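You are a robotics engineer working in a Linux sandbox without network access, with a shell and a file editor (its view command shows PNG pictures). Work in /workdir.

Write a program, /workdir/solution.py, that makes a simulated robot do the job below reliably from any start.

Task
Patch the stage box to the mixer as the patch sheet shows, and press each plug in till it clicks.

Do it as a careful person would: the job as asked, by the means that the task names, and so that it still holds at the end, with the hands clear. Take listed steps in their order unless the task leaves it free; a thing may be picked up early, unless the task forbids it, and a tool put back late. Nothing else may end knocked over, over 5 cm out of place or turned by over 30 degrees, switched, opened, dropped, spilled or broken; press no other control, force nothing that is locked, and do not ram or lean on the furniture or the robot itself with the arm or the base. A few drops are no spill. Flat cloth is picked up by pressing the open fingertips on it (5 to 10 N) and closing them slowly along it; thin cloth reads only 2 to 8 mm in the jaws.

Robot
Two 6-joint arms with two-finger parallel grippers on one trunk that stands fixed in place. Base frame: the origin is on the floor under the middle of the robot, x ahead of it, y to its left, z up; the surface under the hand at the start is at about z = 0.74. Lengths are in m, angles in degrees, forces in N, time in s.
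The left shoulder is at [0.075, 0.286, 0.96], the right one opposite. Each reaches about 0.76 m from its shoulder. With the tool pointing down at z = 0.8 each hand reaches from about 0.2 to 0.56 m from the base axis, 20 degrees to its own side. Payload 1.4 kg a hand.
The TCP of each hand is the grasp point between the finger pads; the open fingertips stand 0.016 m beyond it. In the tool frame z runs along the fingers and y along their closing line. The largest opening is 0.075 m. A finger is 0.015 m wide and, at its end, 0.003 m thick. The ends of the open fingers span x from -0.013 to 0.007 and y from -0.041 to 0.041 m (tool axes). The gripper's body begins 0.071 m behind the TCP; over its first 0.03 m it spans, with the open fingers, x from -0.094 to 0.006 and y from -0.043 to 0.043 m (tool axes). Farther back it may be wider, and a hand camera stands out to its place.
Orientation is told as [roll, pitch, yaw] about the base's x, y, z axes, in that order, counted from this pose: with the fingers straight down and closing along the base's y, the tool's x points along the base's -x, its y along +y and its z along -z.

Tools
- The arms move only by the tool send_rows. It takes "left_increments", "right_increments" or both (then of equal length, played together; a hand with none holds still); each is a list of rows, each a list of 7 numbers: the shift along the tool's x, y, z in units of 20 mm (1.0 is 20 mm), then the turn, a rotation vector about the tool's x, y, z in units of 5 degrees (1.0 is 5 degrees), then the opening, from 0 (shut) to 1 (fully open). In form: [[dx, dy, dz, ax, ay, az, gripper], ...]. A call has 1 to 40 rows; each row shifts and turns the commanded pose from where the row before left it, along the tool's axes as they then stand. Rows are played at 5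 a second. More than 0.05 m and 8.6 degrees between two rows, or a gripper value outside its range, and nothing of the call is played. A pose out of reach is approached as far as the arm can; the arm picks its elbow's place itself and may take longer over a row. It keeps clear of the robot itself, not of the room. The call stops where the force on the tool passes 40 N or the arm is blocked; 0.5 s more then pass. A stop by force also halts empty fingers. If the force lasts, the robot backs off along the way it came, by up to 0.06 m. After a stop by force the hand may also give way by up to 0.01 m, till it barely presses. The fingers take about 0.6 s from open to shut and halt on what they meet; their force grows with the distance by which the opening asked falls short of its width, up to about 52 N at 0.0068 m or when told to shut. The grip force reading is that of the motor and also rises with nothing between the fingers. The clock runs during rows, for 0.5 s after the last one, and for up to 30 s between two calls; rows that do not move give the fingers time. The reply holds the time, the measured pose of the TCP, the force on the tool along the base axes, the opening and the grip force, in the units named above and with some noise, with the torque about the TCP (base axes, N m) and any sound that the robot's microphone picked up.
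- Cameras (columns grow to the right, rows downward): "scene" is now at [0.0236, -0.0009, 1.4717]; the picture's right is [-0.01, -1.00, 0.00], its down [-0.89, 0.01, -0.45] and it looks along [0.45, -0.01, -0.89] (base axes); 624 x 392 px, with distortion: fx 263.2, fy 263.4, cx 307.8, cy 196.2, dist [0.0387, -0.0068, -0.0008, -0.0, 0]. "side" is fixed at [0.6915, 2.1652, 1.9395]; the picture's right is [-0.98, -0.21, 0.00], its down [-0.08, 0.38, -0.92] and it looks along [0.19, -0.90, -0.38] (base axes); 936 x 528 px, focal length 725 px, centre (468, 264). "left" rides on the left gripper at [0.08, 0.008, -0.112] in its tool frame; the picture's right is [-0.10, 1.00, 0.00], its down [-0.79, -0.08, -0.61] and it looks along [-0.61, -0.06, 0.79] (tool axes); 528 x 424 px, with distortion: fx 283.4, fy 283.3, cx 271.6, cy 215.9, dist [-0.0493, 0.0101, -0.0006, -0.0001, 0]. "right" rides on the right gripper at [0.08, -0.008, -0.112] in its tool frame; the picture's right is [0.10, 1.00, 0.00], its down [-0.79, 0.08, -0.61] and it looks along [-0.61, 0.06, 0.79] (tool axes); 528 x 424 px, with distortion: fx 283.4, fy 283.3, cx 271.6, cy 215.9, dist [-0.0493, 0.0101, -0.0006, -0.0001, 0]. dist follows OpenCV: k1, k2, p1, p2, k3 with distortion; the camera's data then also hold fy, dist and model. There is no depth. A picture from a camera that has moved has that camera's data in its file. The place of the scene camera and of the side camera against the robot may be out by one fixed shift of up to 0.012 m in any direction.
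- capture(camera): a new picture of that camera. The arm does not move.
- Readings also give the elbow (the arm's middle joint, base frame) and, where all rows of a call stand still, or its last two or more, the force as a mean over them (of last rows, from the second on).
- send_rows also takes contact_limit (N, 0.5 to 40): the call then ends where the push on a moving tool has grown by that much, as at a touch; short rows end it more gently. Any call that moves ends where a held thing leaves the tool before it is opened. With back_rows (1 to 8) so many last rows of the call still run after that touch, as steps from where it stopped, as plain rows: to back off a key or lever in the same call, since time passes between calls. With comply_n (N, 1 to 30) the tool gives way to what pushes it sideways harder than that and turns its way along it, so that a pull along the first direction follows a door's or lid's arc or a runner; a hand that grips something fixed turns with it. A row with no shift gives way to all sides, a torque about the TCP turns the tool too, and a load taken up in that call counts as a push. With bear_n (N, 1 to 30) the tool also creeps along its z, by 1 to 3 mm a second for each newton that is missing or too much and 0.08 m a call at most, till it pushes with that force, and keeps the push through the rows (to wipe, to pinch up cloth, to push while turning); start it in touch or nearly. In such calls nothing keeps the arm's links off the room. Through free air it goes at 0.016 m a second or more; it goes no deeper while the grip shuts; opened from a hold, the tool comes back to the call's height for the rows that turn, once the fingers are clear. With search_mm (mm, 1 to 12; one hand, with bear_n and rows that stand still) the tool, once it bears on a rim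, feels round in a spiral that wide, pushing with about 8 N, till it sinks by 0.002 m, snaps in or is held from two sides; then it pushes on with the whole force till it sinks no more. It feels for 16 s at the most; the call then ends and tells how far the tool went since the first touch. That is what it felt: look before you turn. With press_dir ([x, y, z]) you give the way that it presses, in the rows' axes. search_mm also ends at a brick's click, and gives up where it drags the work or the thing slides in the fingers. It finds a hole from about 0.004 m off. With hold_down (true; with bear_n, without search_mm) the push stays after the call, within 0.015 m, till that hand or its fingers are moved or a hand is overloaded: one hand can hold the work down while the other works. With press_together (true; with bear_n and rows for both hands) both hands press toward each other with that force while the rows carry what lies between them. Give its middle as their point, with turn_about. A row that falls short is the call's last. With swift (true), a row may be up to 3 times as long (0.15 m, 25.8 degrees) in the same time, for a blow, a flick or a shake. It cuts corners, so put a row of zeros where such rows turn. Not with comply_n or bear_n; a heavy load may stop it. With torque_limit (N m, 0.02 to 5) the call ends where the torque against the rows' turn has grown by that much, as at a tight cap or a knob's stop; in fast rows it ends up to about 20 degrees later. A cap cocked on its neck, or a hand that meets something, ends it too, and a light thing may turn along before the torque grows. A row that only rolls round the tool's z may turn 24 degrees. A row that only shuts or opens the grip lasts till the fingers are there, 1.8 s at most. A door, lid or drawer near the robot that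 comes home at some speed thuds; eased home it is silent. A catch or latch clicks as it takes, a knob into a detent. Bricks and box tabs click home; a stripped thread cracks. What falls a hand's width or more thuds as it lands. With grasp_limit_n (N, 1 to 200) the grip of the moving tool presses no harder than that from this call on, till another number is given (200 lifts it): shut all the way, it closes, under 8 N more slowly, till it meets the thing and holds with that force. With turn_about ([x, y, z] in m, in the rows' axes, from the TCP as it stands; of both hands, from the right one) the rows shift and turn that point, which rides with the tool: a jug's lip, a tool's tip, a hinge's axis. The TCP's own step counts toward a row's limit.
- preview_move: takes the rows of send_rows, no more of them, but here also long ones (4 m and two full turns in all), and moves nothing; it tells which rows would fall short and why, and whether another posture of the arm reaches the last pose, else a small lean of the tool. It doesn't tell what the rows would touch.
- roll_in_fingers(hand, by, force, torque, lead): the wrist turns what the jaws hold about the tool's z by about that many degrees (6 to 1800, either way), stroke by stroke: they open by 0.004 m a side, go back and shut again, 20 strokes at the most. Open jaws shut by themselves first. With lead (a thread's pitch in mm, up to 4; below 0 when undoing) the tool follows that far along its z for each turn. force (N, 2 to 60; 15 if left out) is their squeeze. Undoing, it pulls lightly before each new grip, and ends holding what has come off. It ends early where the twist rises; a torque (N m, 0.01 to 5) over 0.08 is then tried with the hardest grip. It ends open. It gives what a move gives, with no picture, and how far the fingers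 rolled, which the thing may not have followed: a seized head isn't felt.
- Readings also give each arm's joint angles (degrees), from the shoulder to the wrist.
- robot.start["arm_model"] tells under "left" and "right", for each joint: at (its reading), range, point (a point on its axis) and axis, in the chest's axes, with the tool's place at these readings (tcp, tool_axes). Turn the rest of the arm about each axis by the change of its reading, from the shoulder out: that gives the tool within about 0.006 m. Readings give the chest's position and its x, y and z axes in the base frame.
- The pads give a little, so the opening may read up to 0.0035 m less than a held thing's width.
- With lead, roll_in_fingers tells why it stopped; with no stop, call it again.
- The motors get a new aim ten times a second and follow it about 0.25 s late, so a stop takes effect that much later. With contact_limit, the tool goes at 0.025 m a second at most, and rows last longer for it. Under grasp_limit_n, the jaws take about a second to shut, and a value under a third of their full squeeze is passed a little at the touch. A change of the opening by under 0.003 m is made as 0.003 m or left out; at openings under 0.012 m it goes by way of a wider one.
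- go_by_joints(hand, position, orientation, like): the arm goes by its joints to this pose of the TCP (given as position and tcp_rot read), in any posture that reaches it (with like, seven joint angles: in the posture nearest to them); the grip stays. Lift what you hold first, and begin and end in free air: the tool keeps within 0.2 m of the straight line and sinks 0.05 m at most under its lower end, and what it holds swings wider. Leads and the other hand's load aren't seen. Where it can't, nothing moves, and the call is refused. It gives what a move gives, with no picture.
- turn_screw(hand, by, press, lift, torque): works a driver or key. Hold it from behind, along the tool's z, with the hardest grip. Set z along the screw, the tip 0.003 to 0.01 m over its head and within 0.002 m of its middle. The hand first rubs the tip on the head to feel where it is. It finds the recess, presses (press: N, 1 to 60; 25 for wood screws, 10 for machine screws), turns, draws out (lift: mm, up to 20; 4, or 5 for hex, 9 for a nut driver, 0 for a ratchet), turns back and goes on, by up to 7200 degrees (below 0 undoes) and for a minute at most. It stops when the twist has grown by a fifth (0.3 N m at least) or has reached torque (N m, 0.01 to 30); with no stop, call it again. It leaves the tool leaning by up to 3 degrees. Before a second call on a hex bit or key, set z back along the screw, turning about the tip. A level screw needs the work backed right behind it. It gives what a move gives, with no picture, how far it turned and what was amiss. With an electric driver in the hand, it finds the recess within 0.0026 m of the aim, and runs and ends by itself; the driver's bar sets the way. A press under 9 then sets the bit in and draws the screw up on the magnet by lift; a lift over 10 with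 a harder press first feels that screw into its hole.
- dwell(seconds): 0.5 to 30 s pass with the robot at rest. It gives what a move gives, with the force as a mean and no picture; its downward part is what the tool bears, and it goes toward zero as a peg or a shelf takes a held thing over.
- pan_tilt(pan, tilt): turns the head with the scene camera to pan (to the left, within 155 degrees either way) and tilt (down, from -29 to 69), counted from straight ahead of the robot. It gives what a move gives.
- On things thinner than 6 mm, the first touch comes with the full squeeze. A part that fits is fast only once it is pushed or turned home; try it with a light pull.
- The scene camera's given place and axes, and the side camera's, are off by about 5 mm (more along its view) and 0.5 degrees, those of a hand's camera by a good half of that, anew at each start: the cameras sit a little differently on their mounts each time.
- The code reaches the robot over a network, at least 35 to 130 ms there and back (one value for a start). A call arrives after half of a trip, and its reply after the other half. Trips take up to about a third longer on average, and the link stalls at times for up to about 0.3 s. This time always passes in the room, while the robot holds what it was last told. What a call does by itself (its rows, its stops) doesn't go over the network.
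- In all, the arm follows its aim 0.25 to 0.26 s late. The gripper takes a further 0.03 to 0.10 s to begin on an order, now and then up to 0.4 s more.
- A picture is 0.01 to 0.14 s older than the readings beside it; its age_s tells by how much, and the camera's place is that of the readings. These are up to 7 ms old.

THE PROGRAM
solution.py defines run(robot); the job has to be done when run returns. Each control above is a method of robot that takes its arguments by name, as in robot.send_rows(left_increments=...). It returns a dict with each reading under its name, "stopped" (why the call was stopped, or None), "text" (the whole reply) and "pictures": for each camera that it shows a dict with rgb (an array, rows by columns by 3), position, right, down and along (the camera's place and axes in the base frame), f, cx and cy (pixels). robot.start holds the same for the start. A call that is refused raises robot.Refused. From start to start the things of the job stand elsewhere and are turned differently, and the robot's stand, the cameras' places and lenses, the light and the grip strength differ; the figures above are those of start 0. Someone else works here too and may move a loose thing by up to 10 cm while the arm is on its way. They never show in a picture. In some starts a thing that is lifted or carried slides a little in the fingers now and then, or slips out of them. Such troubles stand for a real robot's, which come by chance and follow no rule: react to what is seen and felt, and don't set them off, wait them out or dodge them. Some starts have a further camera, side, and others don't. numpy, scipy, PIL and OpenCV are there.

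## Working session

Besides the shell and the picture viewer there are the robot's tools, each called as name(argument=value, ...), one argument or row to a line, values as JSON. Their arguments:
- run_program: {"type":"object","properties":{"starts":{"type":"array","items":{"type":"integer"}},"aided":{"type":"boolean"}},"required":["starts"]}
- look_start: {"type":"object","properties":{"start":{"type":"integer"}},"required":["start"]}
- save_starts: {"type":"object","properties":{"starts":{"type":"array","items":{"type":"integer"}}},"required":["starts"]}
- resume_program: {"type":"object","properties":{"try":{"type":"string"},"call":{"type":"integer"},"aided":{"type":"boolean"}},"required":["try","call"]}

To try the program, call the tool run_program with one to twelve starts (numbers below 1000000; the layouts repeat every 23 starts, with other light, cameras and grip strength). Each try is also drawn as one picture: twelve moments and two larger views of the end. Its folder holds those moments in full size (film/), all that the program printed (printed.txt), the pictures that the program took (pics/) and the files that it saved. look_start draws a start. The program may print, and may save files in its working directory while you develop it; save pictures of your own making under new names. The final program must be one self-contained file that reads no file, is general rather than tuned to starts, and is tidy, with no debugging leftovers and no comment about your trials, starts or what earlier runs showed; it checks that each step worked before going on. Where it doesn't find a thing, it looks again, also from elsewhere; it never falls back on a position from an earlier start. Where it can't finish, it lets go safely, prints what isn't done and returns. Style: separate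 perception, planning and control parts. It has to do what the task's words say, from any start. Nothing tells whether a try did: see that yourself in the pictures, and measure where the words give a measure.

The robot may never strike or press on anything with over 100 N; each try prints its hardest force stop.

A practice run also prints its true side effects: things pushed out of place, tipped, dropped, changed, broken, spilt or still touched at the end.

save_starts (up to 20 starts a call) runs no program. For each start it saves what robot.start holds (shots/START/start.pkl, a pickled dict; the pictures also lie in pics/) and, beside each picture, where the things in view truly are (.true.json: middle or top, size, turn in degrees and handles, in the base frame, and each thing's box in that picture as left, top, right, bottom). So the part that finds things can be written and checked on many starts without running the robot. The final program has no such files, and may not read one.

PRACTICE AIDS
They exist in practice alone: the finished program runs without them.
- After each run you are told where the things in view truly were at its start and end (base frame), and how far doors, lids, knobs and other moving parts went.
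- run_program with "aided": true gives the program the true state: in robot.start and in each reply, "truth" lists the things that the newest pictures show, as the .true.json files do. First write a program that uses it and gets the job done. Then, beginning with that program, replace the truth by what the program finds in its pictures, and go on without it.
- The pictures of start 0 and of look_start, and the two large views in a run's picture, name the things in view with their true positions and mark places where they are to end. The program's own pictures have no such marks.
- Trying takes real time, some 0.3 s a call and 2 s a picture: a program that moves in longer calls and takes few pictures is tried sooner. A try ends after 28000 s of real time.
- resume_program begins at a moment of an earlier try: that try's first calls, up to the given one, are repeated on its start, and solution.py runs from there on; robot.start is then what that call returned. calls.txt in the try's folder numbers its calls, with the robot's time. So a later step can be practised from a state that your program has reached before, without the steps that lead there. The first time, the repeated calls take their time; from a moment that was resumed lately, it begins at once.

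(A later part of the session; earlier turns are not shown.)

```bash
cd /workdir && cat src/35_plugs.py src/50_calibration.py
```

```text
# ======================================================================================================================
# Perception: the plugs
# ======================================================================================================================
# A plug's frame lies on its axis where the nose meets the body: z toward the cord, the white stripe toward -x.

KINDS = ("female", "male")
PANEL_OF = {"female": "stage box", "male": "mixer"}
NOSE_LENGTH, NOSE_RADIUS = {"female": 11 * MM, "male": 13.9 * MM}, {"female": 8.9 * MM, "male": 7.9 * MM}
PLUG_RADIUS, BAND_RADIUS, BOOT_RADII = 9.9 * MM, 10.15 * MM, (9.6 * MM, 4.4 * MM)
BAND, TAIL = (22.85 * MM, 40.65 * MM), 57.2 * MM
STRIPE, STRIPE_HALF_WIDTH, STRIPE_RADIUS = (3.2 * MM, 37.8 * MM), 1.7 * MM, 10.05 * MM
AT_BAND = shift(z=np.mean(BAND))


def plug_edges(picture, pose, colour, kind, with_stripe, with_nose=True):
    """The edges of a plug that the picture should show."""
    eye = apply(inverse(pose), picture.pose[:3, 3])
    bearing, distance = np.arctan2(eye[1], eye[0]), max(np.hypot(*eye[:2]), 0.02)
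    edges, mix, silver = Edges(), COLOUR_MIXES[colour], kind == "male"
    tip = -NOSE_LENGTH[kind]

    def outline(ends, radii, count, sign, **more):
        taper = (radii[0] - radii[1]) / (ends[1] - ends[0])
        cosine = (radii[0] - taper * (eye[2] - ends[0])) / distance
        for side in (-1, 1) if abs(cosine) < 0.6 else ():
            out = ring(np.array(bearing + side * np.arccos(cosine)))
            a, b = (radius * out + z * Z for radius, z in zip(radii, ends))
            edges.add(a + np.linspace(0.15, 0.85, count)[:, None] * (b - a), unit(b - a), sign * out, **more)

    def arc(z, radius, angles, way, **more):
        edges.add(radius * ring(angles) + z * Z, np.cross(Z, ring(angles)), way * Z, **more)

    plain = dict(either=True, weight=0.3 if silver else 0.6)
    outline((tip, 0), [NOSE_RADIUS[kind]] * 2, 4, 1, **plain)
    outline((0, BAND[0]), [PLUG_RADIUS] * 2, 8, 1, **plain)
    outline(BAND, [BAND_RADIUS] * 2, 7, -1, mix=mix)
    outline((BAND[1], TAIL), BOOT_RADII, 4, 1, weight=0.6)
    near = bearing + np.linspace(-1.1, 1.1, 11)
    bare = near[np.cos(near) > -0.85] if with_stripe else near
    arc(BAND[0], BAND_RADIUS, bare, 1, mix=mix)
    arc(BAND[1], BAND_RADIUS - 0.7 * MM, bare, -1, mix=mix)
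    arc(tip, NOSE_RADIUS[kind] - 0.5 * MM, near + np.pi * (eye[2] < tip), -1, **plain)
    if abs(eye[2] - TAIL) < 0.35 * distance:
        arc(TAIL, BOOT_RADII[1], bearing + np.array([-0.25, 0, 0.25]), 1, mix=mix, weight=0.6)
    if with_stripe and np.cos(bearing) < -0.3:
        for z, way in zip(STRIPE, (1, -1)):
            edges.add(z * Z - STRIPE_RADIUS * X, Y, way * Z, mix=np.eye(3)[np.argmin(mix)], weight=4)
            edges.add(np.linspace(STRIPE[0] + 2 * MM, STRIPE[1] - 2 * MM, 15)[:, None] * Z - STRIPE_RADIUS * X
                      + way * STRIPE_HALF_WIDTH * Y, Z, -way * Y)
    table = edges.table()
    return table[picture.shows(apply(pose, table[:, :3])) & (with_nose | (table[:, 2] > 0))]


class Likeness:
    """How much a picture looks like a plug of some colour at each of many poses. It is sampled on a grid that is laid
    round the plug's near side, so the plug's roll does not matter; where the stripe shows, it tells the roll."""

    ALONG = np.array([-9, -4, 6, 11, 16, 20, 25.5, 28.5, 31.5, 34.5, 37, 44.5, 48.5, 52.5, 61, 66]) * MM
    ACROSS = np.r_[-13, np.arange(-9, 9.1, 1.2), 13] * MM
    NOSE, BODY, BAND, BOOT, CORD = slice(0, 2), slice(2, 6), slice(6, 11), slice(11, 14), slice(14, 16)

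    def __init__(self, picture, poses, colour, unhidden=False):
        axis, origin = poses[:, :3, 2], poses[:, :3, 3]
        sight = picture.pose[:3, 3] - origin
        side = unit(np.cross(axis, sight))
        near = np.cross(side, axis)
        radius = np.interp(self.ALONG, (-2 * MM, 0, BAND[1], TAIL, 0.06), (8 * MM, 0.01, 0.01, 4 * MM, 2 * MM))
        bulge = np.sqrt(np.maximum(radius[:, None] ** 2 - self.ACROSS ** 2, 0))
        grid = np.stack(np.broadcast_arrays(self.ALONG[:, None], self.ACROSS, bulge), -1)
        points = origin[:, None] + grid.reshape(-1, 3) @ np.stack([axis, side, near], 1)
        self.shown = np.ones(bulge.shape, bool) if unhidden else picture.shows(points[0]).reshape(bulge.shape)
        values = picture.sample(picture.project(points), picture.shade(colour)).reshape((-1,) + bulge.shape + (3,))
        coloured, bright, pale = np.moveaxis(values, -1, 0)
        inner, core, outer = np.abs(self.ACROSS) < 8 * MM, np.abs(self.ACROSS) < 3.5 * MM, np.abs(self.ACROSS) > 0.012

        level = np.maximum(self._mean(bright, self.BAND, inner, 0.5), 0.12)
        ridge = (pale[:, :, 3:-3] - 0.5 * (pale[:, :, 1:-5] + pale[:, :, 5:-1])) / level[:, None, None]
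        weights = self.shown[:, 3:-3] * np.array([0] * 2 + [1] * 4 + [1.5] * 5 + [0] * 5)[:, None]
        ridge = (np.minimum(ridge, 0.6) * weights).sum(1) / np.maximum(weights.sum(0), 5)
        self.stripe = ridge.max(1)
        offset = self.ACROSS[3:-3][ridge.argmax(1)][:, None] / STRIPE_RADIUS
        back = -(offset * side + np.sqrt(1 - offset ** 2) * near)
        self.rolled = frame(np.stack([back, np.cross(axis, back), axis], -1), origin)

        front = np.where((self.shown & inner)[:6], bright[:, :6], np.nan).reshape(len(poses), -1)
        self.front = np.nan_to_num(np.sort(front)[:, int(0.4 * np.isfinite(front[0]).sum())] / level, nan=0.5)
        self.score = (np.minimum(self._mean(coloured, self.BAND, inner), 0.5) * 2 + self._mean(coloured, self.BAND, inner)
                      - self._mean(coloured, self.BAND, outer) - 2 * self._mean(coloured, self.BODY, inner)
                      - 2 * self._mean(coloured, self.BOOT, core)
                      + np.clip(1.4 - 2 * self._mean(bright, self.BOOT, core, 0.4 * level) / level, -1, 0.7)
                      + 0.7 * np.minimum(self._mean(coloured, self.CORD, core, 0.3) * 2, 1) + 1.5 * self.stripe)

    def _mean(self, values, rows, columns, otherwise=0.0):
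        shown = self.shown[rows] & columns
        return values[:, rows][:, shown].mean(1) if shown.sum() >= 3 else np.zeros(len(values)) + otherwise


def refine_likeness(picture, colour, prior, stiffness, rounds=4, count=300):
    """Searches round a pose, as far as its information matrix allows, for the best likeness to a plug."""
    random = np.random.default_rng(0)
    root = np.linalg.cholesky(np.linalg.inv(stiffness))
    centre, shape = np.zeros(6), 1.3 * np.eye(6)
    for _ in range(rounds):
        draws = np.vstack([centre, centre + random.normal(size=(count, 6)) @ shape.T])
        steps = draws @ root.T
        pivoted = np.c_[steps[:, :3] + np.cross(steps[:, 3:], AT_BAND[:3, 3]), steps[:, 3:] * (1, 1, 0)]
        poses = prior @ AT_BAND @ step_pose(pivoted) @ inverse(AT_BAND)
        score = Likeness(picture, poses, colour).score - 0.02 * (draws ** 2).sum(1)
        best = np.argsort(-score)[:count // 15]
        centre, shape = draws[best[0]], np.linalg.cholesky(0.7 * np.cov(draws[best].T) + 0.05 * shape @ shape.T)
    return poses[best]


class PlugFit(Fit):
    """A plug's fit, with its likeness score, whether its stripe shows, and how bright its front is."""

    def __init__(self, fit, likeness, with_stripe):
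        self.__dict__.update(fit.__dict__)
        self.score, self.front, self.with_stripe = likeness.score[0], likeness.front[0], with_stripe

    def kind(self):
        return "female" if self.front < 0.5 else "male"

    def good(self):
        """Whether the fit bears out a plug that was expected there."""
        return self.share > 0.66 and self.count > 18 and self.score > 2.2 or self.share > 0.83 and self.count > 35

    def convincing(self):
        """Whether the fit shows a plug where none was expected."""
        return self.share > 0.72 and self.count > 36 and self.score > 2.8


def fit_plug(picture, colour, kind, prior, stiffness, with_nose=True):
    """Fits a plug near a pose with the given information matrix. Its kind may be None, for not known."""
    starts = refine_likeness(picture, colour, prior, stiffness)
    starts = np.concatenate([starts[[0, 2, 6]], prior[None]])
    likeness = Likeness(picture, starts, colour)
    kind = kind or ("female" if likeness.front[0] < 0.5 else "male")
    with_stripe = likeness.stripe[0] > 0.25
    if with_stripe:
        starts = np.where((likeness.stripe > 0.25)[:, None, None], likeness.rolled, starts)
        roll = step_between(prior, starts[0])[5]
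        if roll ** 2 * stiffness[5, 5] > 4:
            prior = prior @ frame(turn(roll * Z))

    def merit(fit):
        step = step_between(prior, fit.pose)
        return fit.merit - 0.3 * step @ stiffness @ step

    def fits(poses, reaches):
        return [fit_pose(picture, lambda at: plug_edges(picture, at, colour, kind, with_stripe, with_nose), pose,
                         stiffness, reaches, prior) for pose in poses]

    fit = max(fits(starts, (6, 4, 3, 2, 2)), key=merit)
    if fit.share < 0.9:
        sight = unit(apply(fit.pose, AT_BAND[:3, 3]) - picture.pose[:3, 3])
        fit = max([fit] + fits(frame(position=np.outer((-10, -5, 5, 10), sight * MM)) @ fit.pose, (4, 3, 2, 2)), key=merit)
    return PlugFit(fit, Likeness(picture, fit.pose[None], colour), with_stripe)


def lying_poses(point, headings, slopes=0.0):
    """Poses of a plug with its band at a point and its stripe upward; the cord leaves toward each heading."""
    return frame(turn_about(Z, headings) @ turn_about(Y, np.pi / 2 - np.asarray(slopes)), point) @ inverse(AT_BAND)


def band_spots(picture, colour, height, count=40):
    """Pixels at which a patch of the colour is about as large as a plug's band would be at that height."""
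    mask = picture.shade(colour)[..., 0]
    rows, columns = np.mgrid[0:picture.height:8, 0:picture.width:8]
    points = picture.on_level(np.c_[columns.ravel(), rows.ravel()], height)
    sizes = picture.focal[0] * 2 * PLUG_RADIUS / ((points - picture.pose[:3, 3]) @ picture.pose[:3, 2])
    sizes = cv2.resize(sizes.reshape(rows.shape).astype(np.float32), mask.shape[::-1])
    merit = np.zeros_like(mask)
    for size in 13 * 1.4 ** np.arange(5):
        patch = cv2.GaussianBlur(mask, (0, 0), 0.3 * size) - cv2.GaussianBlur(mask, (0, 0), 0.9 * size)
        merit = np.where(np.abs(np.log(np.maximum(sizes, 1) / size)) < 0.18, patch, merit)
    spots = []
    while len(spots) < count:
        _, value, _, spot = cv2.minMaxLoc(merit)
        if value < 0.11:
            break
        cv2.circle(merit, spot, round(0.8 * float(sizes[spot[::-1]])), 0, -1)
        spots.append(spot)
    return spots


def guess_pose(picture, colour, spot, height, slopes):
    """The best likeness to a plug whose band shows at a pixel and is at about that height, and its pose."""
    headings, slopes, offsets = (a.ravel() for a in np.meshgrid(np.arange(0, 360, 15) * DEG, slopes, (-4 * MM, 0, 4 * MM)))
    poses = lying_poses(picture.on_level([spot], height + 6 * MM)[0], headings, slopes)
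    side = unit(np.cross(poses[:, :3, 2], -picture.rays([spot])[0]))
    poses[:, :3, 3] += offsets[:, None] * side - 7 * MM * np.cross(side, poses[:, :3, 2])
    scores = Likeness(picture, poses, colour, unhidden=True).score
    return scores.max(), poses[scores.argmax()]


def find_plugs(picture, colour, table):
    """The fits of all plugs of a colour that lie, lean or hang in a picture."""
    guesses = [(guess_pose(picture, colour, spot, table + PLUG_RADIUS, [0]),
                guess_pose(picture, colour, spot, table + 0.05, np.array([-30, 0, 40]) * DEG))
               for spot in band_spots(picture, colour, table + 0.025)]
    found = []
    for (flat_score, flat), (score, raised) in sorted(guesses, key=lambda guess: -max(guess[0][0], guess[1][0]))[:12]:
        band = apply(flat, AT_BAND[:3, 3])
        if max(flat_score, score) < 1.7 or any(np.linalg.norm(band - apply(fit.pose, AT_BAND[:3, 3])) < 0.012 for fit in found):
            continue
        fit = fit_plug(picture, colour, None, flat, springs((2.5 * MM, 4 * MM, 4 * MM), (10 * DEG, 4 * DEG, 1.0), AT_BAND))
        if fit.share < 0.85 or not fit.convincing():
            sight = frame(raised[:3, :3].T @ facing(unit(band - picture.pose[:3, 3])), AT_BAND[:3, 3])
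            other = fit_plug(picture, colour, None, raised, springs((5 * MM, 5 * MM, 0.025), 22 * DEG, sight))
            if other.convincing() and (other.merit > fit.merit + 12 or not fit.convincing()):
                fit = other
        if fit.convincing() and all(np.linalg.norm(fit.pose[:3, 3] - known.pose[:3, 3]) > 0.015 for known in found):
            found.append(fit)
    return found


# ======================================================================================================================
# Perception: where the hands truly are
# ======================================================================================================================

def weight_torques(hand, joints):
    """Rough torques (N m) that the arm's weight puts on its joints."""
    tool, links = arm_links(hand, joints[..., None, :] + 1e-5 * np.eye(7, 6, -1))
    energy = 9.81 * (links[..., 1:, 2] @ (0.6, 0.5, 0.9, 0.75) + 0.35 * tool[..., 2, 3])
    return (energy[..., :1] - energy[..., 1:]) / 1e-5


class Calibration:
    """The errors of each arm (joint offsets, sag, the camera's seat) and the places of the panels, fitted together to
    all views of the panels. A panel that has been moved gets a new place."""

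    SPREADS = np.r_[[2.5 * DEG] * 6, [0.15 * DEG] * 3, [0.5 * DEG] * 3, 2 * MM, 2 * MM, 3.5 * MM, [0.3 * DEG] * 3]

    def __init__(self):
        self.errors = np.zeros((2, 18))
        self.places = np.zeros((0, 4))
        self.place_of = {}
        self.sights = {hand: [] for hand in HANDS}
        self.mount_fits = {}

    def true_joints(self, hand, read, errors=None):
        errors = self.errors[HANDS.index(hand)] if errors is None else errors
        return read + errors[:6] + errors[6:12] * weight_torques(hand, read)

    def read_joints(self, hand, true):
        return 2 * true - self.true_joints(hand, true)

    def mount(self, hand, errors=None):
        return CAMERA_MOUNT[hand] @ step_pose((self.errors[HANDS.index(hand)] if errors is None else errors)[12:])

    def panel(self, name):
        return self._place_poses(self.places)[self.place_of[name]]

    def table(self):
        return np.median(self.places[:, 2]) - PANEL_HEIGHT if len(self.places) else NOMINAL_TABLE

    @staticmethod
    def _place_poses(places):
        return frame(turn_about(Z, places[:, 3]), places[:, :3])

    def add_sight(self, hand, read, camera, name, fit, moved=False):
        """Takes in a panel's fit, made with the camera at the given pose and the joints as read."""
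        if moved or name not in self.place_of:
            self.place_of[name] = len(self.places)
            self.places = np.vstack([self.places, [*fit.pose[:3, 3], np.arctan2(fit.pose[1, 0], fit.pose[0, 0])]])
        play = np.linalg.inv(springs(0.6 * MM, 0.12 * DEG, inverse(fit.pose) @ camera))
        whitening = np.linalg.inv(np.linalg.cholesky(4 * fit.covariance() + play))
        self.sights[hand].append((read, self.place_of[name], inverse(camera) @ fit.pose, whitening))

    def _misfits(self, values):
        """Whitened errors in rows of six: first those of the sights, then those against what is known beforehand."""
        errors, places = values[:36].reshape(2, 18), values[36:].reshape(-1, 4)
        seen, known = [], [errors / self.SPREADS]
        for hand, error in zip(HANDS, errors):
            if self.sights[hand]:
                read, place, sight, whitening = map(np.array, zip(*self.sights[hand]))
                camera = forward(hand, self.true_joints(hand, read, error)) @ self.mount(hand, error)
                seen.append((whitening @ step_between(camera @ sight, self._place_poses(places)[place])[..., None])[..., 0])
            if hand in self.mount_fits:
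                fit = self.mount_fits[hand]
                covariance = 4 * fit.covariance() + np.linalg.inv(springs(0.4 * MM, 0.1 * DEG))
                step = step_between(fit.pose, CAMERA_MOUNT[hand] @ inverse(self.mount(hand, error)))
                known.append(np.linalg.solve(np.linalg.cholesky(covariance), step))
        known += [(places[:1, 2] - NOMINAL_TABLE - PANEL_HEIGHT) / (4 * MM), np.diff(places[:, 2]) / (0.5 * MM)]
        return np.vstack(seen), np.concatenate([part.ravel() for part in known])

    def solve(self, rounds=3):
        """Refits everything; returns how badly each sight fits."""
        values = np.r_[self.errors.ravel(), self.places.ravel()]
        for _ in range(rounds):
            seen, known = self._misfits(values)
            weights = np.r_[np.repeat((1 + (seen ** 2).sum(1) / 25) ** -0.5, 6), np.ones(len(known))]
            misfit = np.r_[seen.ravel(), known]
            jacobian = np.array([np.concatenate([part.ravel() for part in self._misfits(values + 1e-6 * axis)]) - misfit
                                 for axis in np.eye(len(values))]).T / 1e-6
            values = values - np.linalg.lstsq(jacobian * weights[:, None], misfit * weights, rcond=None)[0]
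        self.errors, self.places = values[:36].reshape(2, 18), values[36:].reshape(-1, 4)
        return np.linalg.norm(self._misfits(values)[0], axis=1)
```

```bash
cd /workdir && cat src/60_space.py src/65_grasps.py
```

```text
# ======================================================================================================================
# Planning: free space and routes
# ======================================================================================================================

ROBOT_BODY = [Solid(box_corners((-0.3, 0.166), (-0.5, 0.5), (0.78, 0.862))),
              Solid(box_corners((-0.3, 0.12), (-0.42, 0.42), (0.86, 1.02))),
              Solid(box_corners((-0.3, 0.07), (-0.1, 0.1), (0.5, 1.6)))]
PANEL_SOLIDS = {name: [Solid(box_corners(PANEL_X[name], (-PANEL_HALF_WIDTH, PANEL_HALF_WIDTH), (-PANEL_HEIGHT, 0)))]
                for name in PANELS}
PANEL_SOLIDS["mixer"].append(Solid(box_corners((-0.15, -0.044), (-0.118, 0.118), (0, 0.01))))
PLUG_SPINE = np.linspace(-5 * MM, TAIL - 5 * MM, 6)[:, None] * Z
CORD_LENGTH = 0.42
HELD_OPENING = 19 * MM


def ramp(value, good, bad):
    """0 at a good value and better, 1 at a bad one, and growing as a square."""
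    return np.maximum((value - good) / (bad - good), 0) ** 2


@lru_cache(maxsize=None)
def gripper_points(hand, millimetres):
    return np.vstack([solid.points for solid in gripper_solids(hand, millimetres)])


class Posture:
    """An arm at many joint angles (n x 6): points on its gripper, and balls that stand for its links and its load."""

    def __init__(self, hand, joints, opening, grasp=None):
        self.hand, self.joints, self.opening = hand, np.atleast_2d(joints), opening
        self.tool, links = arm_links(hand, self.joints)
        self.points = apply(self.tool, gripper_points(hand, round(opening / MM)))
        _, elbow, root, end, wrist = np.moveaxis(links, 1, 0)
        self.balls = np.stack([elbow, wrist] + [root + share * (end - root) for share in np.linspace(0, 1, 7)], 1)
        self.radii = np.array([0.045, 0.042] + [0.04] * 7)
        if grasp is not None:
            self.balls = np.concatenate([self.balls, apply(self.tool @ inverse(grasp), PLUG_SPINE)], 1)
            self.radii = np.r_[self.radii, [PLUG_RADIUS] * len(PLUG_SPINE)]

    def gap_to_points(self, points, radii=0.0):
        return (gripper_gap(self.hand, self.opening, apply(inverse(self.tool), points)) - radii).min(-1)

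    def gap_to_arm(self, other):
        apart = np.linalg.norm(self.balls[:, :, None] - other.balls[:, None], axis=-1) - self.radii[:, None] - other.radii
        gaps = [apart.min((1, 2))]
        near = np.linalg.norm(self.tool[:, :3, 3] - other.tool[:, :3, 3], axis=-1).min() < 0.42
        for a, b in ((self, other), (other, self)):
            gaps += [a.gap_to_points(b.balls, b.radii)] + ([a.gap_to_points(b.points)] if near else [])
        return np.min(np.broadcast_arrays(*gaps), 0)


class Room:
    """What stands in the arms' way: the table, the panels, the sheet, the plugs that are in and the robot's trunk."""

    def __init__(self, calibration):
        self.calibration = calibration
        self.sheet = Solid(box_corners((0.56, 0.9), (-0.4, 0.3), (0.7, 1.08)))
        self.seated = []

    def gap(self, posture):
        """The arm's distance from everything but the table. The robot keeps off its own body by its joints as read."""
        as_read = forward(posture.hand, self.calibration.read_joints(posture.hand, posture.joints))
        solids = [(posture.tool @ inverse(as_read), solid) for solid in ROBOT_BODY] + [(np.eye(4), self.sheet)]
        solids += [(self.calibration.panel(name), solid) for name in self.calibration.place_of for solid in PANEL_SOLIDS[name]]
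        gaps = []
        for pose, solid in solids:
            gaps.append(solid.gap(apply(inverse(pose), posture.points)).min(1))
            gaps.append((solid.gap(apply(inverse(pose), posture.balls)) - posture.radii).min(1))
        if self.seated:
            spines = np.vstack([apply(plug.socket(self.calibration), PLUG_SPINE) for plug in self.seated])
            gaps.append(posture.gap_to_points(spines, PLUG_RADIUS))
            gaps.append((np.linalg.norm(posture.balls[:, :, None] - spines, axis=-1).min(2) - posture.radii).min(1) - PLUG_RADIUS)
        return np.min(gaps, 0)

    def height(self, posture, tips=True):
        """The arm's height over the table, with or without its fingertips."""
        counted = tips | (gripper_points(posture.hand, round(posture.opening / MM))[:, 2] < -20 * MM)
        lowest = np.minimum(posture.points[:, counted, 2].min(1), (posture.balls[..., 2] - posture.radii).min(1))
        return lowest - self.calibration.table()

    def depth_in_cords(self, posture):
        """How deep the gripper is in the space in which cords lie and arch."""
        depth = 0.05 - self.height(posture)
        for plug in self.seated:
            offset = posture.points - plug.socket(self.calibration)[:3, 3]
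            depth = np.maximum(depth, np.minimum(0.16 - offset[..., 2], 0.12 - np.hypot(offset[..., 0], offset[..., 1])).max(1))
        return np.maximum(depth, 0)


def joint_line(a, b, step):
    count = max(1, int(np.ceil(np.abs((b - a) * (1.5, 1.5, 1.5, 1, 1, 1)).max() / step)))
    return a + np.arange(1, count + 1)[:, None] / count * (b - a)


def plan_route(room, hand, start, goal, opening, other, grasp=None, leash=None):
    """Joint angles to pass through on the way to the goal, clear of the room and of the other arm's posture.

    With a plug in the hand, `leash` is the point to which its cord leads.
    """
    def measures(joints):
        posture = Posture(hand, joints, opening, grasp)
        gap = np.minimum(np.minimum(room.gap(posture), room.height(posture)), posture.gap_to_arm(other))
        reach = np.zeros(len(gap))
        if leash is not None:
            reach = np.linalg.norm(apply(posture.tool @ inverse(grasp), TAIL * Z) - leash, axis=-1)
        return gap, room.depth_in_cords(posture), reach

    def raised(pose, height):
        return shift(z=max(height - pose[2, 3], 0.02)) @ pose

    end_gaps, _, end_reaches = measures(np.array([start, goal]))
    first, last = forward(hand, start), forward(hand, goal)
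    middle, table = forward(hand, (start + goal) / 2), room.calibration.table()
    options = [[]]
    for height in table + np.array([0.15, 0.22, 0.29]):
        options += [[raised(first, height)], [raised(last, height)], [raised(middle, height)],
                    [raised(first, height), raised(last, height)]]
    random = np.random.default_rng(0)
    for _ in range(80):
        options.append([frame(position=random.normal((0, 0.03 * SIDE[hand], 0.06), 0.05)) @ pose
                        @ frame(turn(random.normal(0, 0.2, 3))) for pose in ([middle], [first, last])[random.integers(2)]])
    best, least = None, np.inf
    for number, vias in enumerate(options):
        if number == 13 and least < np.inf and not best[1]:
            break
        joints, margins = solve_joints(hand, np.array(vias).reshape(-1, 4, 4))
        corners = [start, *joints, goal]
        length = np.linalg.norm(np.diff(corners, axis=0), axis=1).sum()
        if (margins < 3 * DEG).any() or length > least:
            continue
        path = np.vstack([joint_line(a, b, 5 * DEG) for a, b in zip(corners, corners[1:])])
        gap, depth, reach = measures(path)
        tools = forward(hand, path)
        allowed = np.min([max(end_gap, -5 * MM) + 0.15 * separation(end, tools)[0] - 2 * MM
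                          for end, end_gap in zip((first, last), end_gaps)] + [np.full(len(path), 0.025)], 0)
        stretch = np.maximum(reach - max(end_reaches.max(), CORD_LENGTH - 0.06), 0).max()
        crowding = np.maximum(allowed - gap, 0).max()
        cost = length + 3 * depth.sum() + 60 * stretch + 200 * crowding
        if (gap > np.minimum(allowed, 6 * MM)).all() and cost < least:
            best, least = (corners[1:], crowding > 5 * MM or stretch > 0.02), cost
    if best is None:
        raise Trouble(f"no free way for the {hand} arm")
    return best[0]


GAZE = unit(np.array([-0.33, 0, 0.94]))


def camera_views(hand, target, distance, rotations):
    """Tool poses, one for each rotation, that show a point above the fingers in the hand's picture."""
    return frame(rotations, target - rotations @ CAMERA_MOUNT[hand][:3, 3] - distance * (rotations @ GAZE))


def plan_view(room, hand, target, distance, rotation, other, roll_weight=0.3):
    """Joint angles for a look at a point, as near as may be to the wished distance and tool rotation, and their cost."""
    random = np.random.default_rng(0)
    turns = np.vstack([np.zeros(3), random.normal(0, 1, (600, 3)) * random.uniform(0.05, 0.5, (600, 1))])
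    farther = np.r_[0, random.uniform(0, 1, 600) ** 3 * 0.12]
    rotations = rotation @ turn(turns)
    joints, margins = solve_joints(hand, camera_views(hand, target, (distance + farther)[:, None], rotations))
    costs = (np.linalg.norm(rotations @ GAZE - rotation @ GAZE, axis=1) + roll_weight * np.linalg.norm(turns, axis=1)
             + 5 * farther + ramp(margins, 15 * DEG, 4 * DEG))
    order = [k for k in np.argsort(costs)[:120] if margins[k] > 6 * DEG]
    if not order:
        return None, np.inf
    posture = Posture(hand, joints[order], FULL_OPENING)
    gap = np.minimum(np.minimum(room.gap(posture), room.height(posture)), posture.gap_to_arm(other))
    costs = np.where(gap > 0.02, costs[order] + 10 * room.depth_in_cords(posture), np.inf)
    return joints[order[costs.argmin()]], costs.min()


# ======================================================================================================================
# Planning: grasps, hand-overs and insertions
# ======================================================================================================================
# A grasp is the tool's pose in the plug's frame. A plug goes in from a grasp of its rear with the camera facing the
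# stripe. Two hands fit on one plug only if one has its rear and the other its front, so they take turns at the ends.

FRONT, REAR, CORD = 7 * MM, 35 * MM, TAIL + 8 * MM
PICK_SHAPES = [(FRONT, (90, 102, 114, 125, 135), (38 * MM, 28 * MM)), (REAR, (60, 72, 85, 100), (38 * MM, 28 * MM)),
               (CORD, (70, 90, 110), (26 * MM, 16 * MM))]
TAKING_OPENING, LEAVING_OPENING, BACK_OFF = 44 * MM, 32 * MM, 50 * MM


def grasp_pose(along, lean, bearing, depth=10 * MM):
    """The fingers cross the plug's axis `along` it and reach `depth` past it. They lean from the way the nose points
    by `lean` (below 0: with the camera toward the cord) and come from `bearing` round the axis, counted from the stripe."""
    rotation = turn((bearing + np.pi * (lean < 0)) * Z) @ turn((np.pi - lean) * Y)
    crossing = np.array([1.5 * MM, 0, FINGERTIP - (depth - 5.5 * MM * abs(np.cos(lean))) / abs(np.sin(lean))])
    return frame(rotation, along * Z - rotation @ crossing)


def holds_rear(grasp):
    return apply(grasp, 8 * MM * Z)[2] > (FRONT + REAR) / 2


def holds_cord(grasp):
    return apply(grasp, 8 * MM * Z)[2] > TAIL


REAR_GRASPS = np.array([grasp_pose(REAR, lean * DEG, bearing * DEG) for lean in (32, 45)
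                        for bearing in (0, 15, -15, 30, -30, 45, -45, 75, -75, 110, -110, 145, -145, 180)])
FRONT_GRASPS = np.array([grasp_pose(FRONT, lean * DEG, bearing * DEG) for lean in (-100, -120, -140)
                         for bearing in range(0, 360, 30)])


def meeting_poses(count=12000):
    """Poses of a plug in the air between the hands."""
    random = np.random.default_rng(0)
    return frame(Rotation.random(count, random).as_matrix(), random.uniform((0.3, -0.2, 0.92), (0.48, 0.2, 1.05), (count, 3)))


def posture_cost(hand, tools):
    """How awkward tool poses are: near a joint limit, near the trunk or low; infinite out of reach."""
    margin = solve_joints(hand, tools)[1]
    camera, wrist = apply(tools, CAMERA_MOUNT[hand][:3, 3]), apply(tools, -TCP_FROM_WRIST)
    lowest = np.minimum(camera[..., 2], wrist[..., 2] - 0.04)
    cost = (0.5 * ramp(margin, 35 * DEG, 8 * DEG) + ramp(np.minimum(camera[..., 0], wrist[..., 0]), 0.2, 0.15)
            + 0.5 * ramp(lowest, 0.93, 0.85))
    return np.where(margin > 8 * DEG, cost, np.inf)


def grasps_gap(giver, held, grasps):
    """The least distance between the two grippers while each of the grasps takes over from the one held."""
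    taker, gaps = OTHER[giver], []
    for back, away, openings in ((0, 0, (HELD_OPENING, TAKING_OPENING)), (0.025, 0, (HELD_OPENING, TAKING_OPENING)),
                                 (0, 0, (LEAVING_OPENING, HELD_OPENING)), (0, 0.025, (LEAVING_OPENING, HELD_OPENING))):
        relative = shift(z=away) @ inverse(held) @ grasps @ shift(z=-back)
        for hand, pose, opening, others in ((giver, relative, *openings), (taker, inverse(relative), *openings[::-1])):
            gaps.append(gripper_gap(hand, opening, apply(pose, gripper_points(OTHER[hand], round(others / MM)))).min(1))
    return np.min(gaps, 0)


class GraspPlanner:
    """Finds the cheapest way, through hand-overs, from a grasp of a plug to its socket."""

    MEETINGS = meeting_poses()
    known_costs, known_gaps = {}, {}

    def __init__(self, room, socket, leash, tied, setbacks):
        """`leash` is the point to which the plug's cord leads, and `tied` tells that it is fixed there. After
        setbacks the choices get a random part, so that what has failed is not simply tried again."""
        self.room, self.socket, self.leash, self.tied = room, socket, leash, tied
        self.random, self.doubt = np.random.default_rng(setbacks), min(0.5 * setbacks, 2.5)
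        self.place_costs = self.place_cost(self.MEETINGS)
        self.values = {}

    def whim(self):
        return self.random.uniform(0, self.doubt)

    def place_cost(self, poses):
        to_leash = self.leash - apply(poses, TAIL * Z)
        lead = np.linalg.norm(to_leash, axis=-1) + 0.03 * (1 - (unit(to_leash) * poses[..., :3, 2]).sum(-1))
        return (ramp(lead, 0.3, CORD_LENGTH - (0.04 if self.tied else -0.08)) + 0.3 * (1 - poses[..., 0, 2])
                + 0.15 * separation(poses, self.socket)[1])

    def insertion_cost(self, hand, grasp):
        """Infinite where the plug cannot be put in, and seen going in, from this grasp."""
        camera = apply(grasp, CAMERA_MOUNT[hand][:3, 3])
        bearing = np.arctan2(-camera[1], -camera[0])
        if abs(bearing) > 58 * DEG or not 0.035 < camera[2] < 0.135 or not holds_rear(grasp):
            return np.inf
        joints, margins = solve_joints(hand, np.array([shift(z=-3 * MM), shift(z=0.045)]) @ self.socket @ grasp)
        if margins.min() < 4 * DEG:
            return np.inf
        gap = self.room.gap(Posture(hand, joints, LEAVING_OPENING)).min()
        if gap < 2 * MM:
            return np.inf
        return ramp(margins.min(), 25 * DEG, 4 * DEG) + ramp(gap, 12 * MM, 2 * MM) + 0.6 * ramp(abs(bearing), 0, 50 * DEG)

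    def meeting_costs(self, hand, grasp, remember):
        key = hand, grasp.tobytes()
        costs = self.known_costs.get(key)
        if costs is None:
            costs = posture_cost(hand, self.MEETINGS @ grasp).astype(np.float32)
        if remember:
            self.known_costs[key] = costs
        return costs

    def hand_overs(self, giver, held, depth, remember=False):
        """The grasps that can take over from the one held, each with the cost from here to the socket, best first."""
        taker, grasps = OTHER[giver], FRONT_GRASPS if holds_rear(held) else REAR_GRASPS
        onward = np.array([self.value(taker, grasp, depth - 1, True) for grasp in grasps])
        if not np.isfinite(onward).any():
            return []
        key = giver, held.tobytes()
        gaps = self.known_gaps[key] if key in self.known_gaps else grasps_gap(giver, held, grasps)
        if remember:
            self.known_gaps[key] = gaps
        giving = self.meeting_costs(giver, held, remember) + self.place_costs
        options = [(1 + rest + ramp(gap, 10 * MM, 3 * MM) + (giving + self.meeting_costs(taker, grasp, True)).min(), grasp)
                   for grasp, gap, rest in zip(grasps, gaps, onward) if gap > 3 * MM and rest < np.inf]
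        return sorted((option for option in options if option[0] < np.inf), key=lambda option: option[0])

    def value(self, hand, grasp, depth=3, remember=False):
        """The cost from a grasp to the socket, with at most so many hand-overs."""
        key = hand, grasp.tobytes(), depth
        if key not in self.values:
            cost = self.insertion_cost(hand, grasp) if depth < 2 else self.value(hand, grasp, depth - 2, remember)
            if depth > 0 and cost > 2.5 + 1.5 * (depth > 1) and holds_rear(grasp) == (depth % 2 == 0):
                cost = min([cost] + [option[0] for option in self.hand_overs(hand, grasp, depth, remember)[:1]])
            self.values[key] = cost
        return self.values[key]

    def cost_to_go(self, hand, grasp):
        return self.value(hand, grasp, 2 if holds_rear(grasp) else 3)

    def meeting(self, giver, held, grasp, near=None):
        """The best pose of the plug for a hand-over (rather near the given one), and its cost."""
        taker = OTHER[giver]

        def costs_of(poses):
            costs = posture_cost(giver, poses @ held) + posture_cost(taker, poses @ grasp) + self.place_cost(poses)
            costs += 0.3 * (posture_cost(giver, poses @ held @ shift(z=-BACK_OFF)) + posture_cost(taker, poses @ grasp @ shift(z=-BACK_OFF)))
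            if near is not None:
                distance, angle = separation(near, poses)
                costs += 3 * distance + 0.3 * angle
            return costs

        def checked(poses, count):
            costs = costs_of(poses)
            order = [k for k in np.argsort(costs)[:count] if costs[k] < np.inf]
            poses, costs = poses[order], costs[order]
            for back in (0, BACK_OFF) if order else ():
                giving, taking = (Posture(hand, solve_joints(hand, poses @ tool @ shift(z=-back))[0], TAKING_OPENING)
                                  for hand, tool in ((giver, held), (taker, grasp)))
                links = np.linalg.norm(giving.balls[:, :, None] - taking.balls[:, None], axis=-1).min((1, 2)) - 0.085
                gap = np.min([links, self.room.gap(giving), self.room.gap(taking), giving.gap_to_points(taking.balls, taking.radii),
                              taking.gap_to_points(giving.balls, giving.radii)], 0)
                costs = costs + np.where(gap > 0.012, 0.5 * ramp(gap, 0.04, 0.012), np.inf)
                costs += 3 * (self.room.depth_in_cords(giving) + self.room.depth_in_cords(taking))
            order = np.argsort(costs)
            return poses[order], costs[order]

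        poses, costs = checked(self.MEETINGS if near is None else np.concatenate([near[None], self.MEETINGS]), 60)
        for size in (1.0, 0.6, 0.3):
            if len(poses):
                seeds = np.repeat(poses[:6], 150, 0)
                steps = self.random.normal(0, size, (len(seeds), 6)) * ([0.025] * 3 + [0.2] * 3)
                steps[::150] = 0
                poses, costs = checked(seeds @ step_pose(steps), 50)
        return (poses[0], costs[0]) if len(poses) else (None, np.inf)

    def next_hand_over(self, giver, held, near=None):
        """The other hand's grasp and the plug's pose for the next hand-over."""
        best, least = None, np.inf
        options = self.hand_overs(giver, held, 2 if holds_rear(held) else 3)
        giving = self.meeting_costs(giver, held, False) + self.place_costs
        for number, (cost, grasp) in enumerate(options[:12]):
            if number >= 4 and best is not None:
                break
            pose, meeting_cost = self.meeting(giver, held, grasp, near)
            cost += self.whim() + meeting_cost - (giving + self.meeting_costs(OTHER[giver], grasp, True)).min()
            if cost < least:
                best, least = (grasp, pose), cost
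        if best is None:
            raise Trouble("no way to pass the plug to the other hand")
        return best

    def picks(self, pose, neighbours):
        """Ways to pick up a plug at a pose, as (cost, hand, grasp, opening), best first. `neighbours` are points in
        other plugs that lie about. As a last resort the cord is pinched behind the plug, to pull it into the open."""
        up = np.arctan2(-pose[2, 1], -pose[2, 0])
        lying = abs(pose[2, 2]) < 0.3
        options = []
        for along, leans, openings in PICK_SHAPES:
            room_below = apply(pose, along * Z)[2] - self.room.calibration.table() - 1.0 * MM
            shapes = [(sign * lean * DEG, tilt * DEG) for lean in leans for sign in (1, -1)
                      for tilt in ((0, 13, -13, 25, -25) if lying else (0, 30, -30, 60, -60, 90, -90))]
            grasps = np.array([grasp_pose(along, lean, up + tilt, np.clip(room_below - 0.012 * abs(np.sin(tilt)), 5 * MM, 0.01))
                               for lean, tilt in shapes])
            tools = np.stack([pose @ grasps, pose @ grasps @ shift(z=-0.022), pose @ grasps @ shift(z=-BACK_OFF),
                              shift(z=0.06) @ pose @ grasps])
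            for hand in HANDS:
                joints, margins = solve_joints(hand, tools)
                for k in np.flatnonzero(margins.min(0) > 4 * DEG):
                    cost, opening = min((self.crowding(Posture(hand, joints[:, k], opening), neighbours) + 0.3 * rank, opening)
                                        for rank, opening in enumerate(openings))
                    cost += ramp(margins[:, k].min(), 15 * DEG, 4 * DEG) + abs(shapes[k][1]) * (3 if lying else 0.5)
                    options.append((cost + self.whim(), hand, grasps[k], opening))
        ranked = []
        for cost, hand, grasp, opening in sorted(options, key=lambda option: option[0]):
            if cost < min([np.inf] + [option[0] - 1 for option in ranked]):
                ranked.append((cost + (8 if holds_cord(grasp) else self.cost_to_go(hand, grasp)), hand, grasp, opening))
        return sorted((option for option in ranked if option[0] < np.inf), key=lambda option: option[0])

    def crowding(self, posture, neighbours):
        """The cost of how near an arm, down at the table, comes to other things."""
        gap = min(self.room.gap(posture).min(), self.room.height(posture, tips=False).min())
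        to_plugs = posture.gap_to_points(neighbours, PLUG_RADIUS).min() if len(neighbours) else 1
        return ramp(gap, 0.01, 1 * MM) + min(ramp(to_plugs, 5 * MM, 0), 3) if gap > -1 * MM else np.inf

    def resting_place(self, hand, held, now, neighbours):
        """A pose beside the mixer at which the plug can be let go, lying or with its nose on the table."""
        count, table = 3000, self.room.calibration.table()
        slopes = self.random.uniform(0, 50 * DEG, count)
        spots = self.random.uniform((-0.1, 0.21, 0), (0.05, 0.33, 0), (count, 3))
        spots[::2, 1] *= -1
        spots = apply(self.room.calibration.panel("mixer"), spots)
        spots[:, 2] = table + 3 * MM + PLUG_RADIUS * np.cos(slopes) + 0.045 * np.sin(slopes)
        poses = (lying_poses(spots, self.random.uniform(-np.pi, np.pi, count), slopes)
                 @ frame(turn(-np.arctan2(held[1, 2], held[0, 2]) * Z)))
        joints, margins = solve_joints(hand, np.stack([poses @ held, poses @ held @ shift(z=-BACK_OFF)]))
        distance, angle = separation(now, poses)
        costs = self.place_cost(poses) + ramp(margins.min(0), 20 * DEG, 5 * DEG) + slopes + 3 * distance + 0.2 * angle
        if len(neighbours):
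            costs += ramp(np.linalg.norm(spots[:, None] - neighbours, axis=-1).min(1), 0.07, 0.04)
        for k in np.argsort(costs)[:300]:
            if margins[:, k].min() > 4 * DEG and self.crowding(Posture(hand, joints[:, k], LEAVING_OPENING), neighbours) < 1:
                return poses[k]
        raise Trouble("no place to put the plug down")
```

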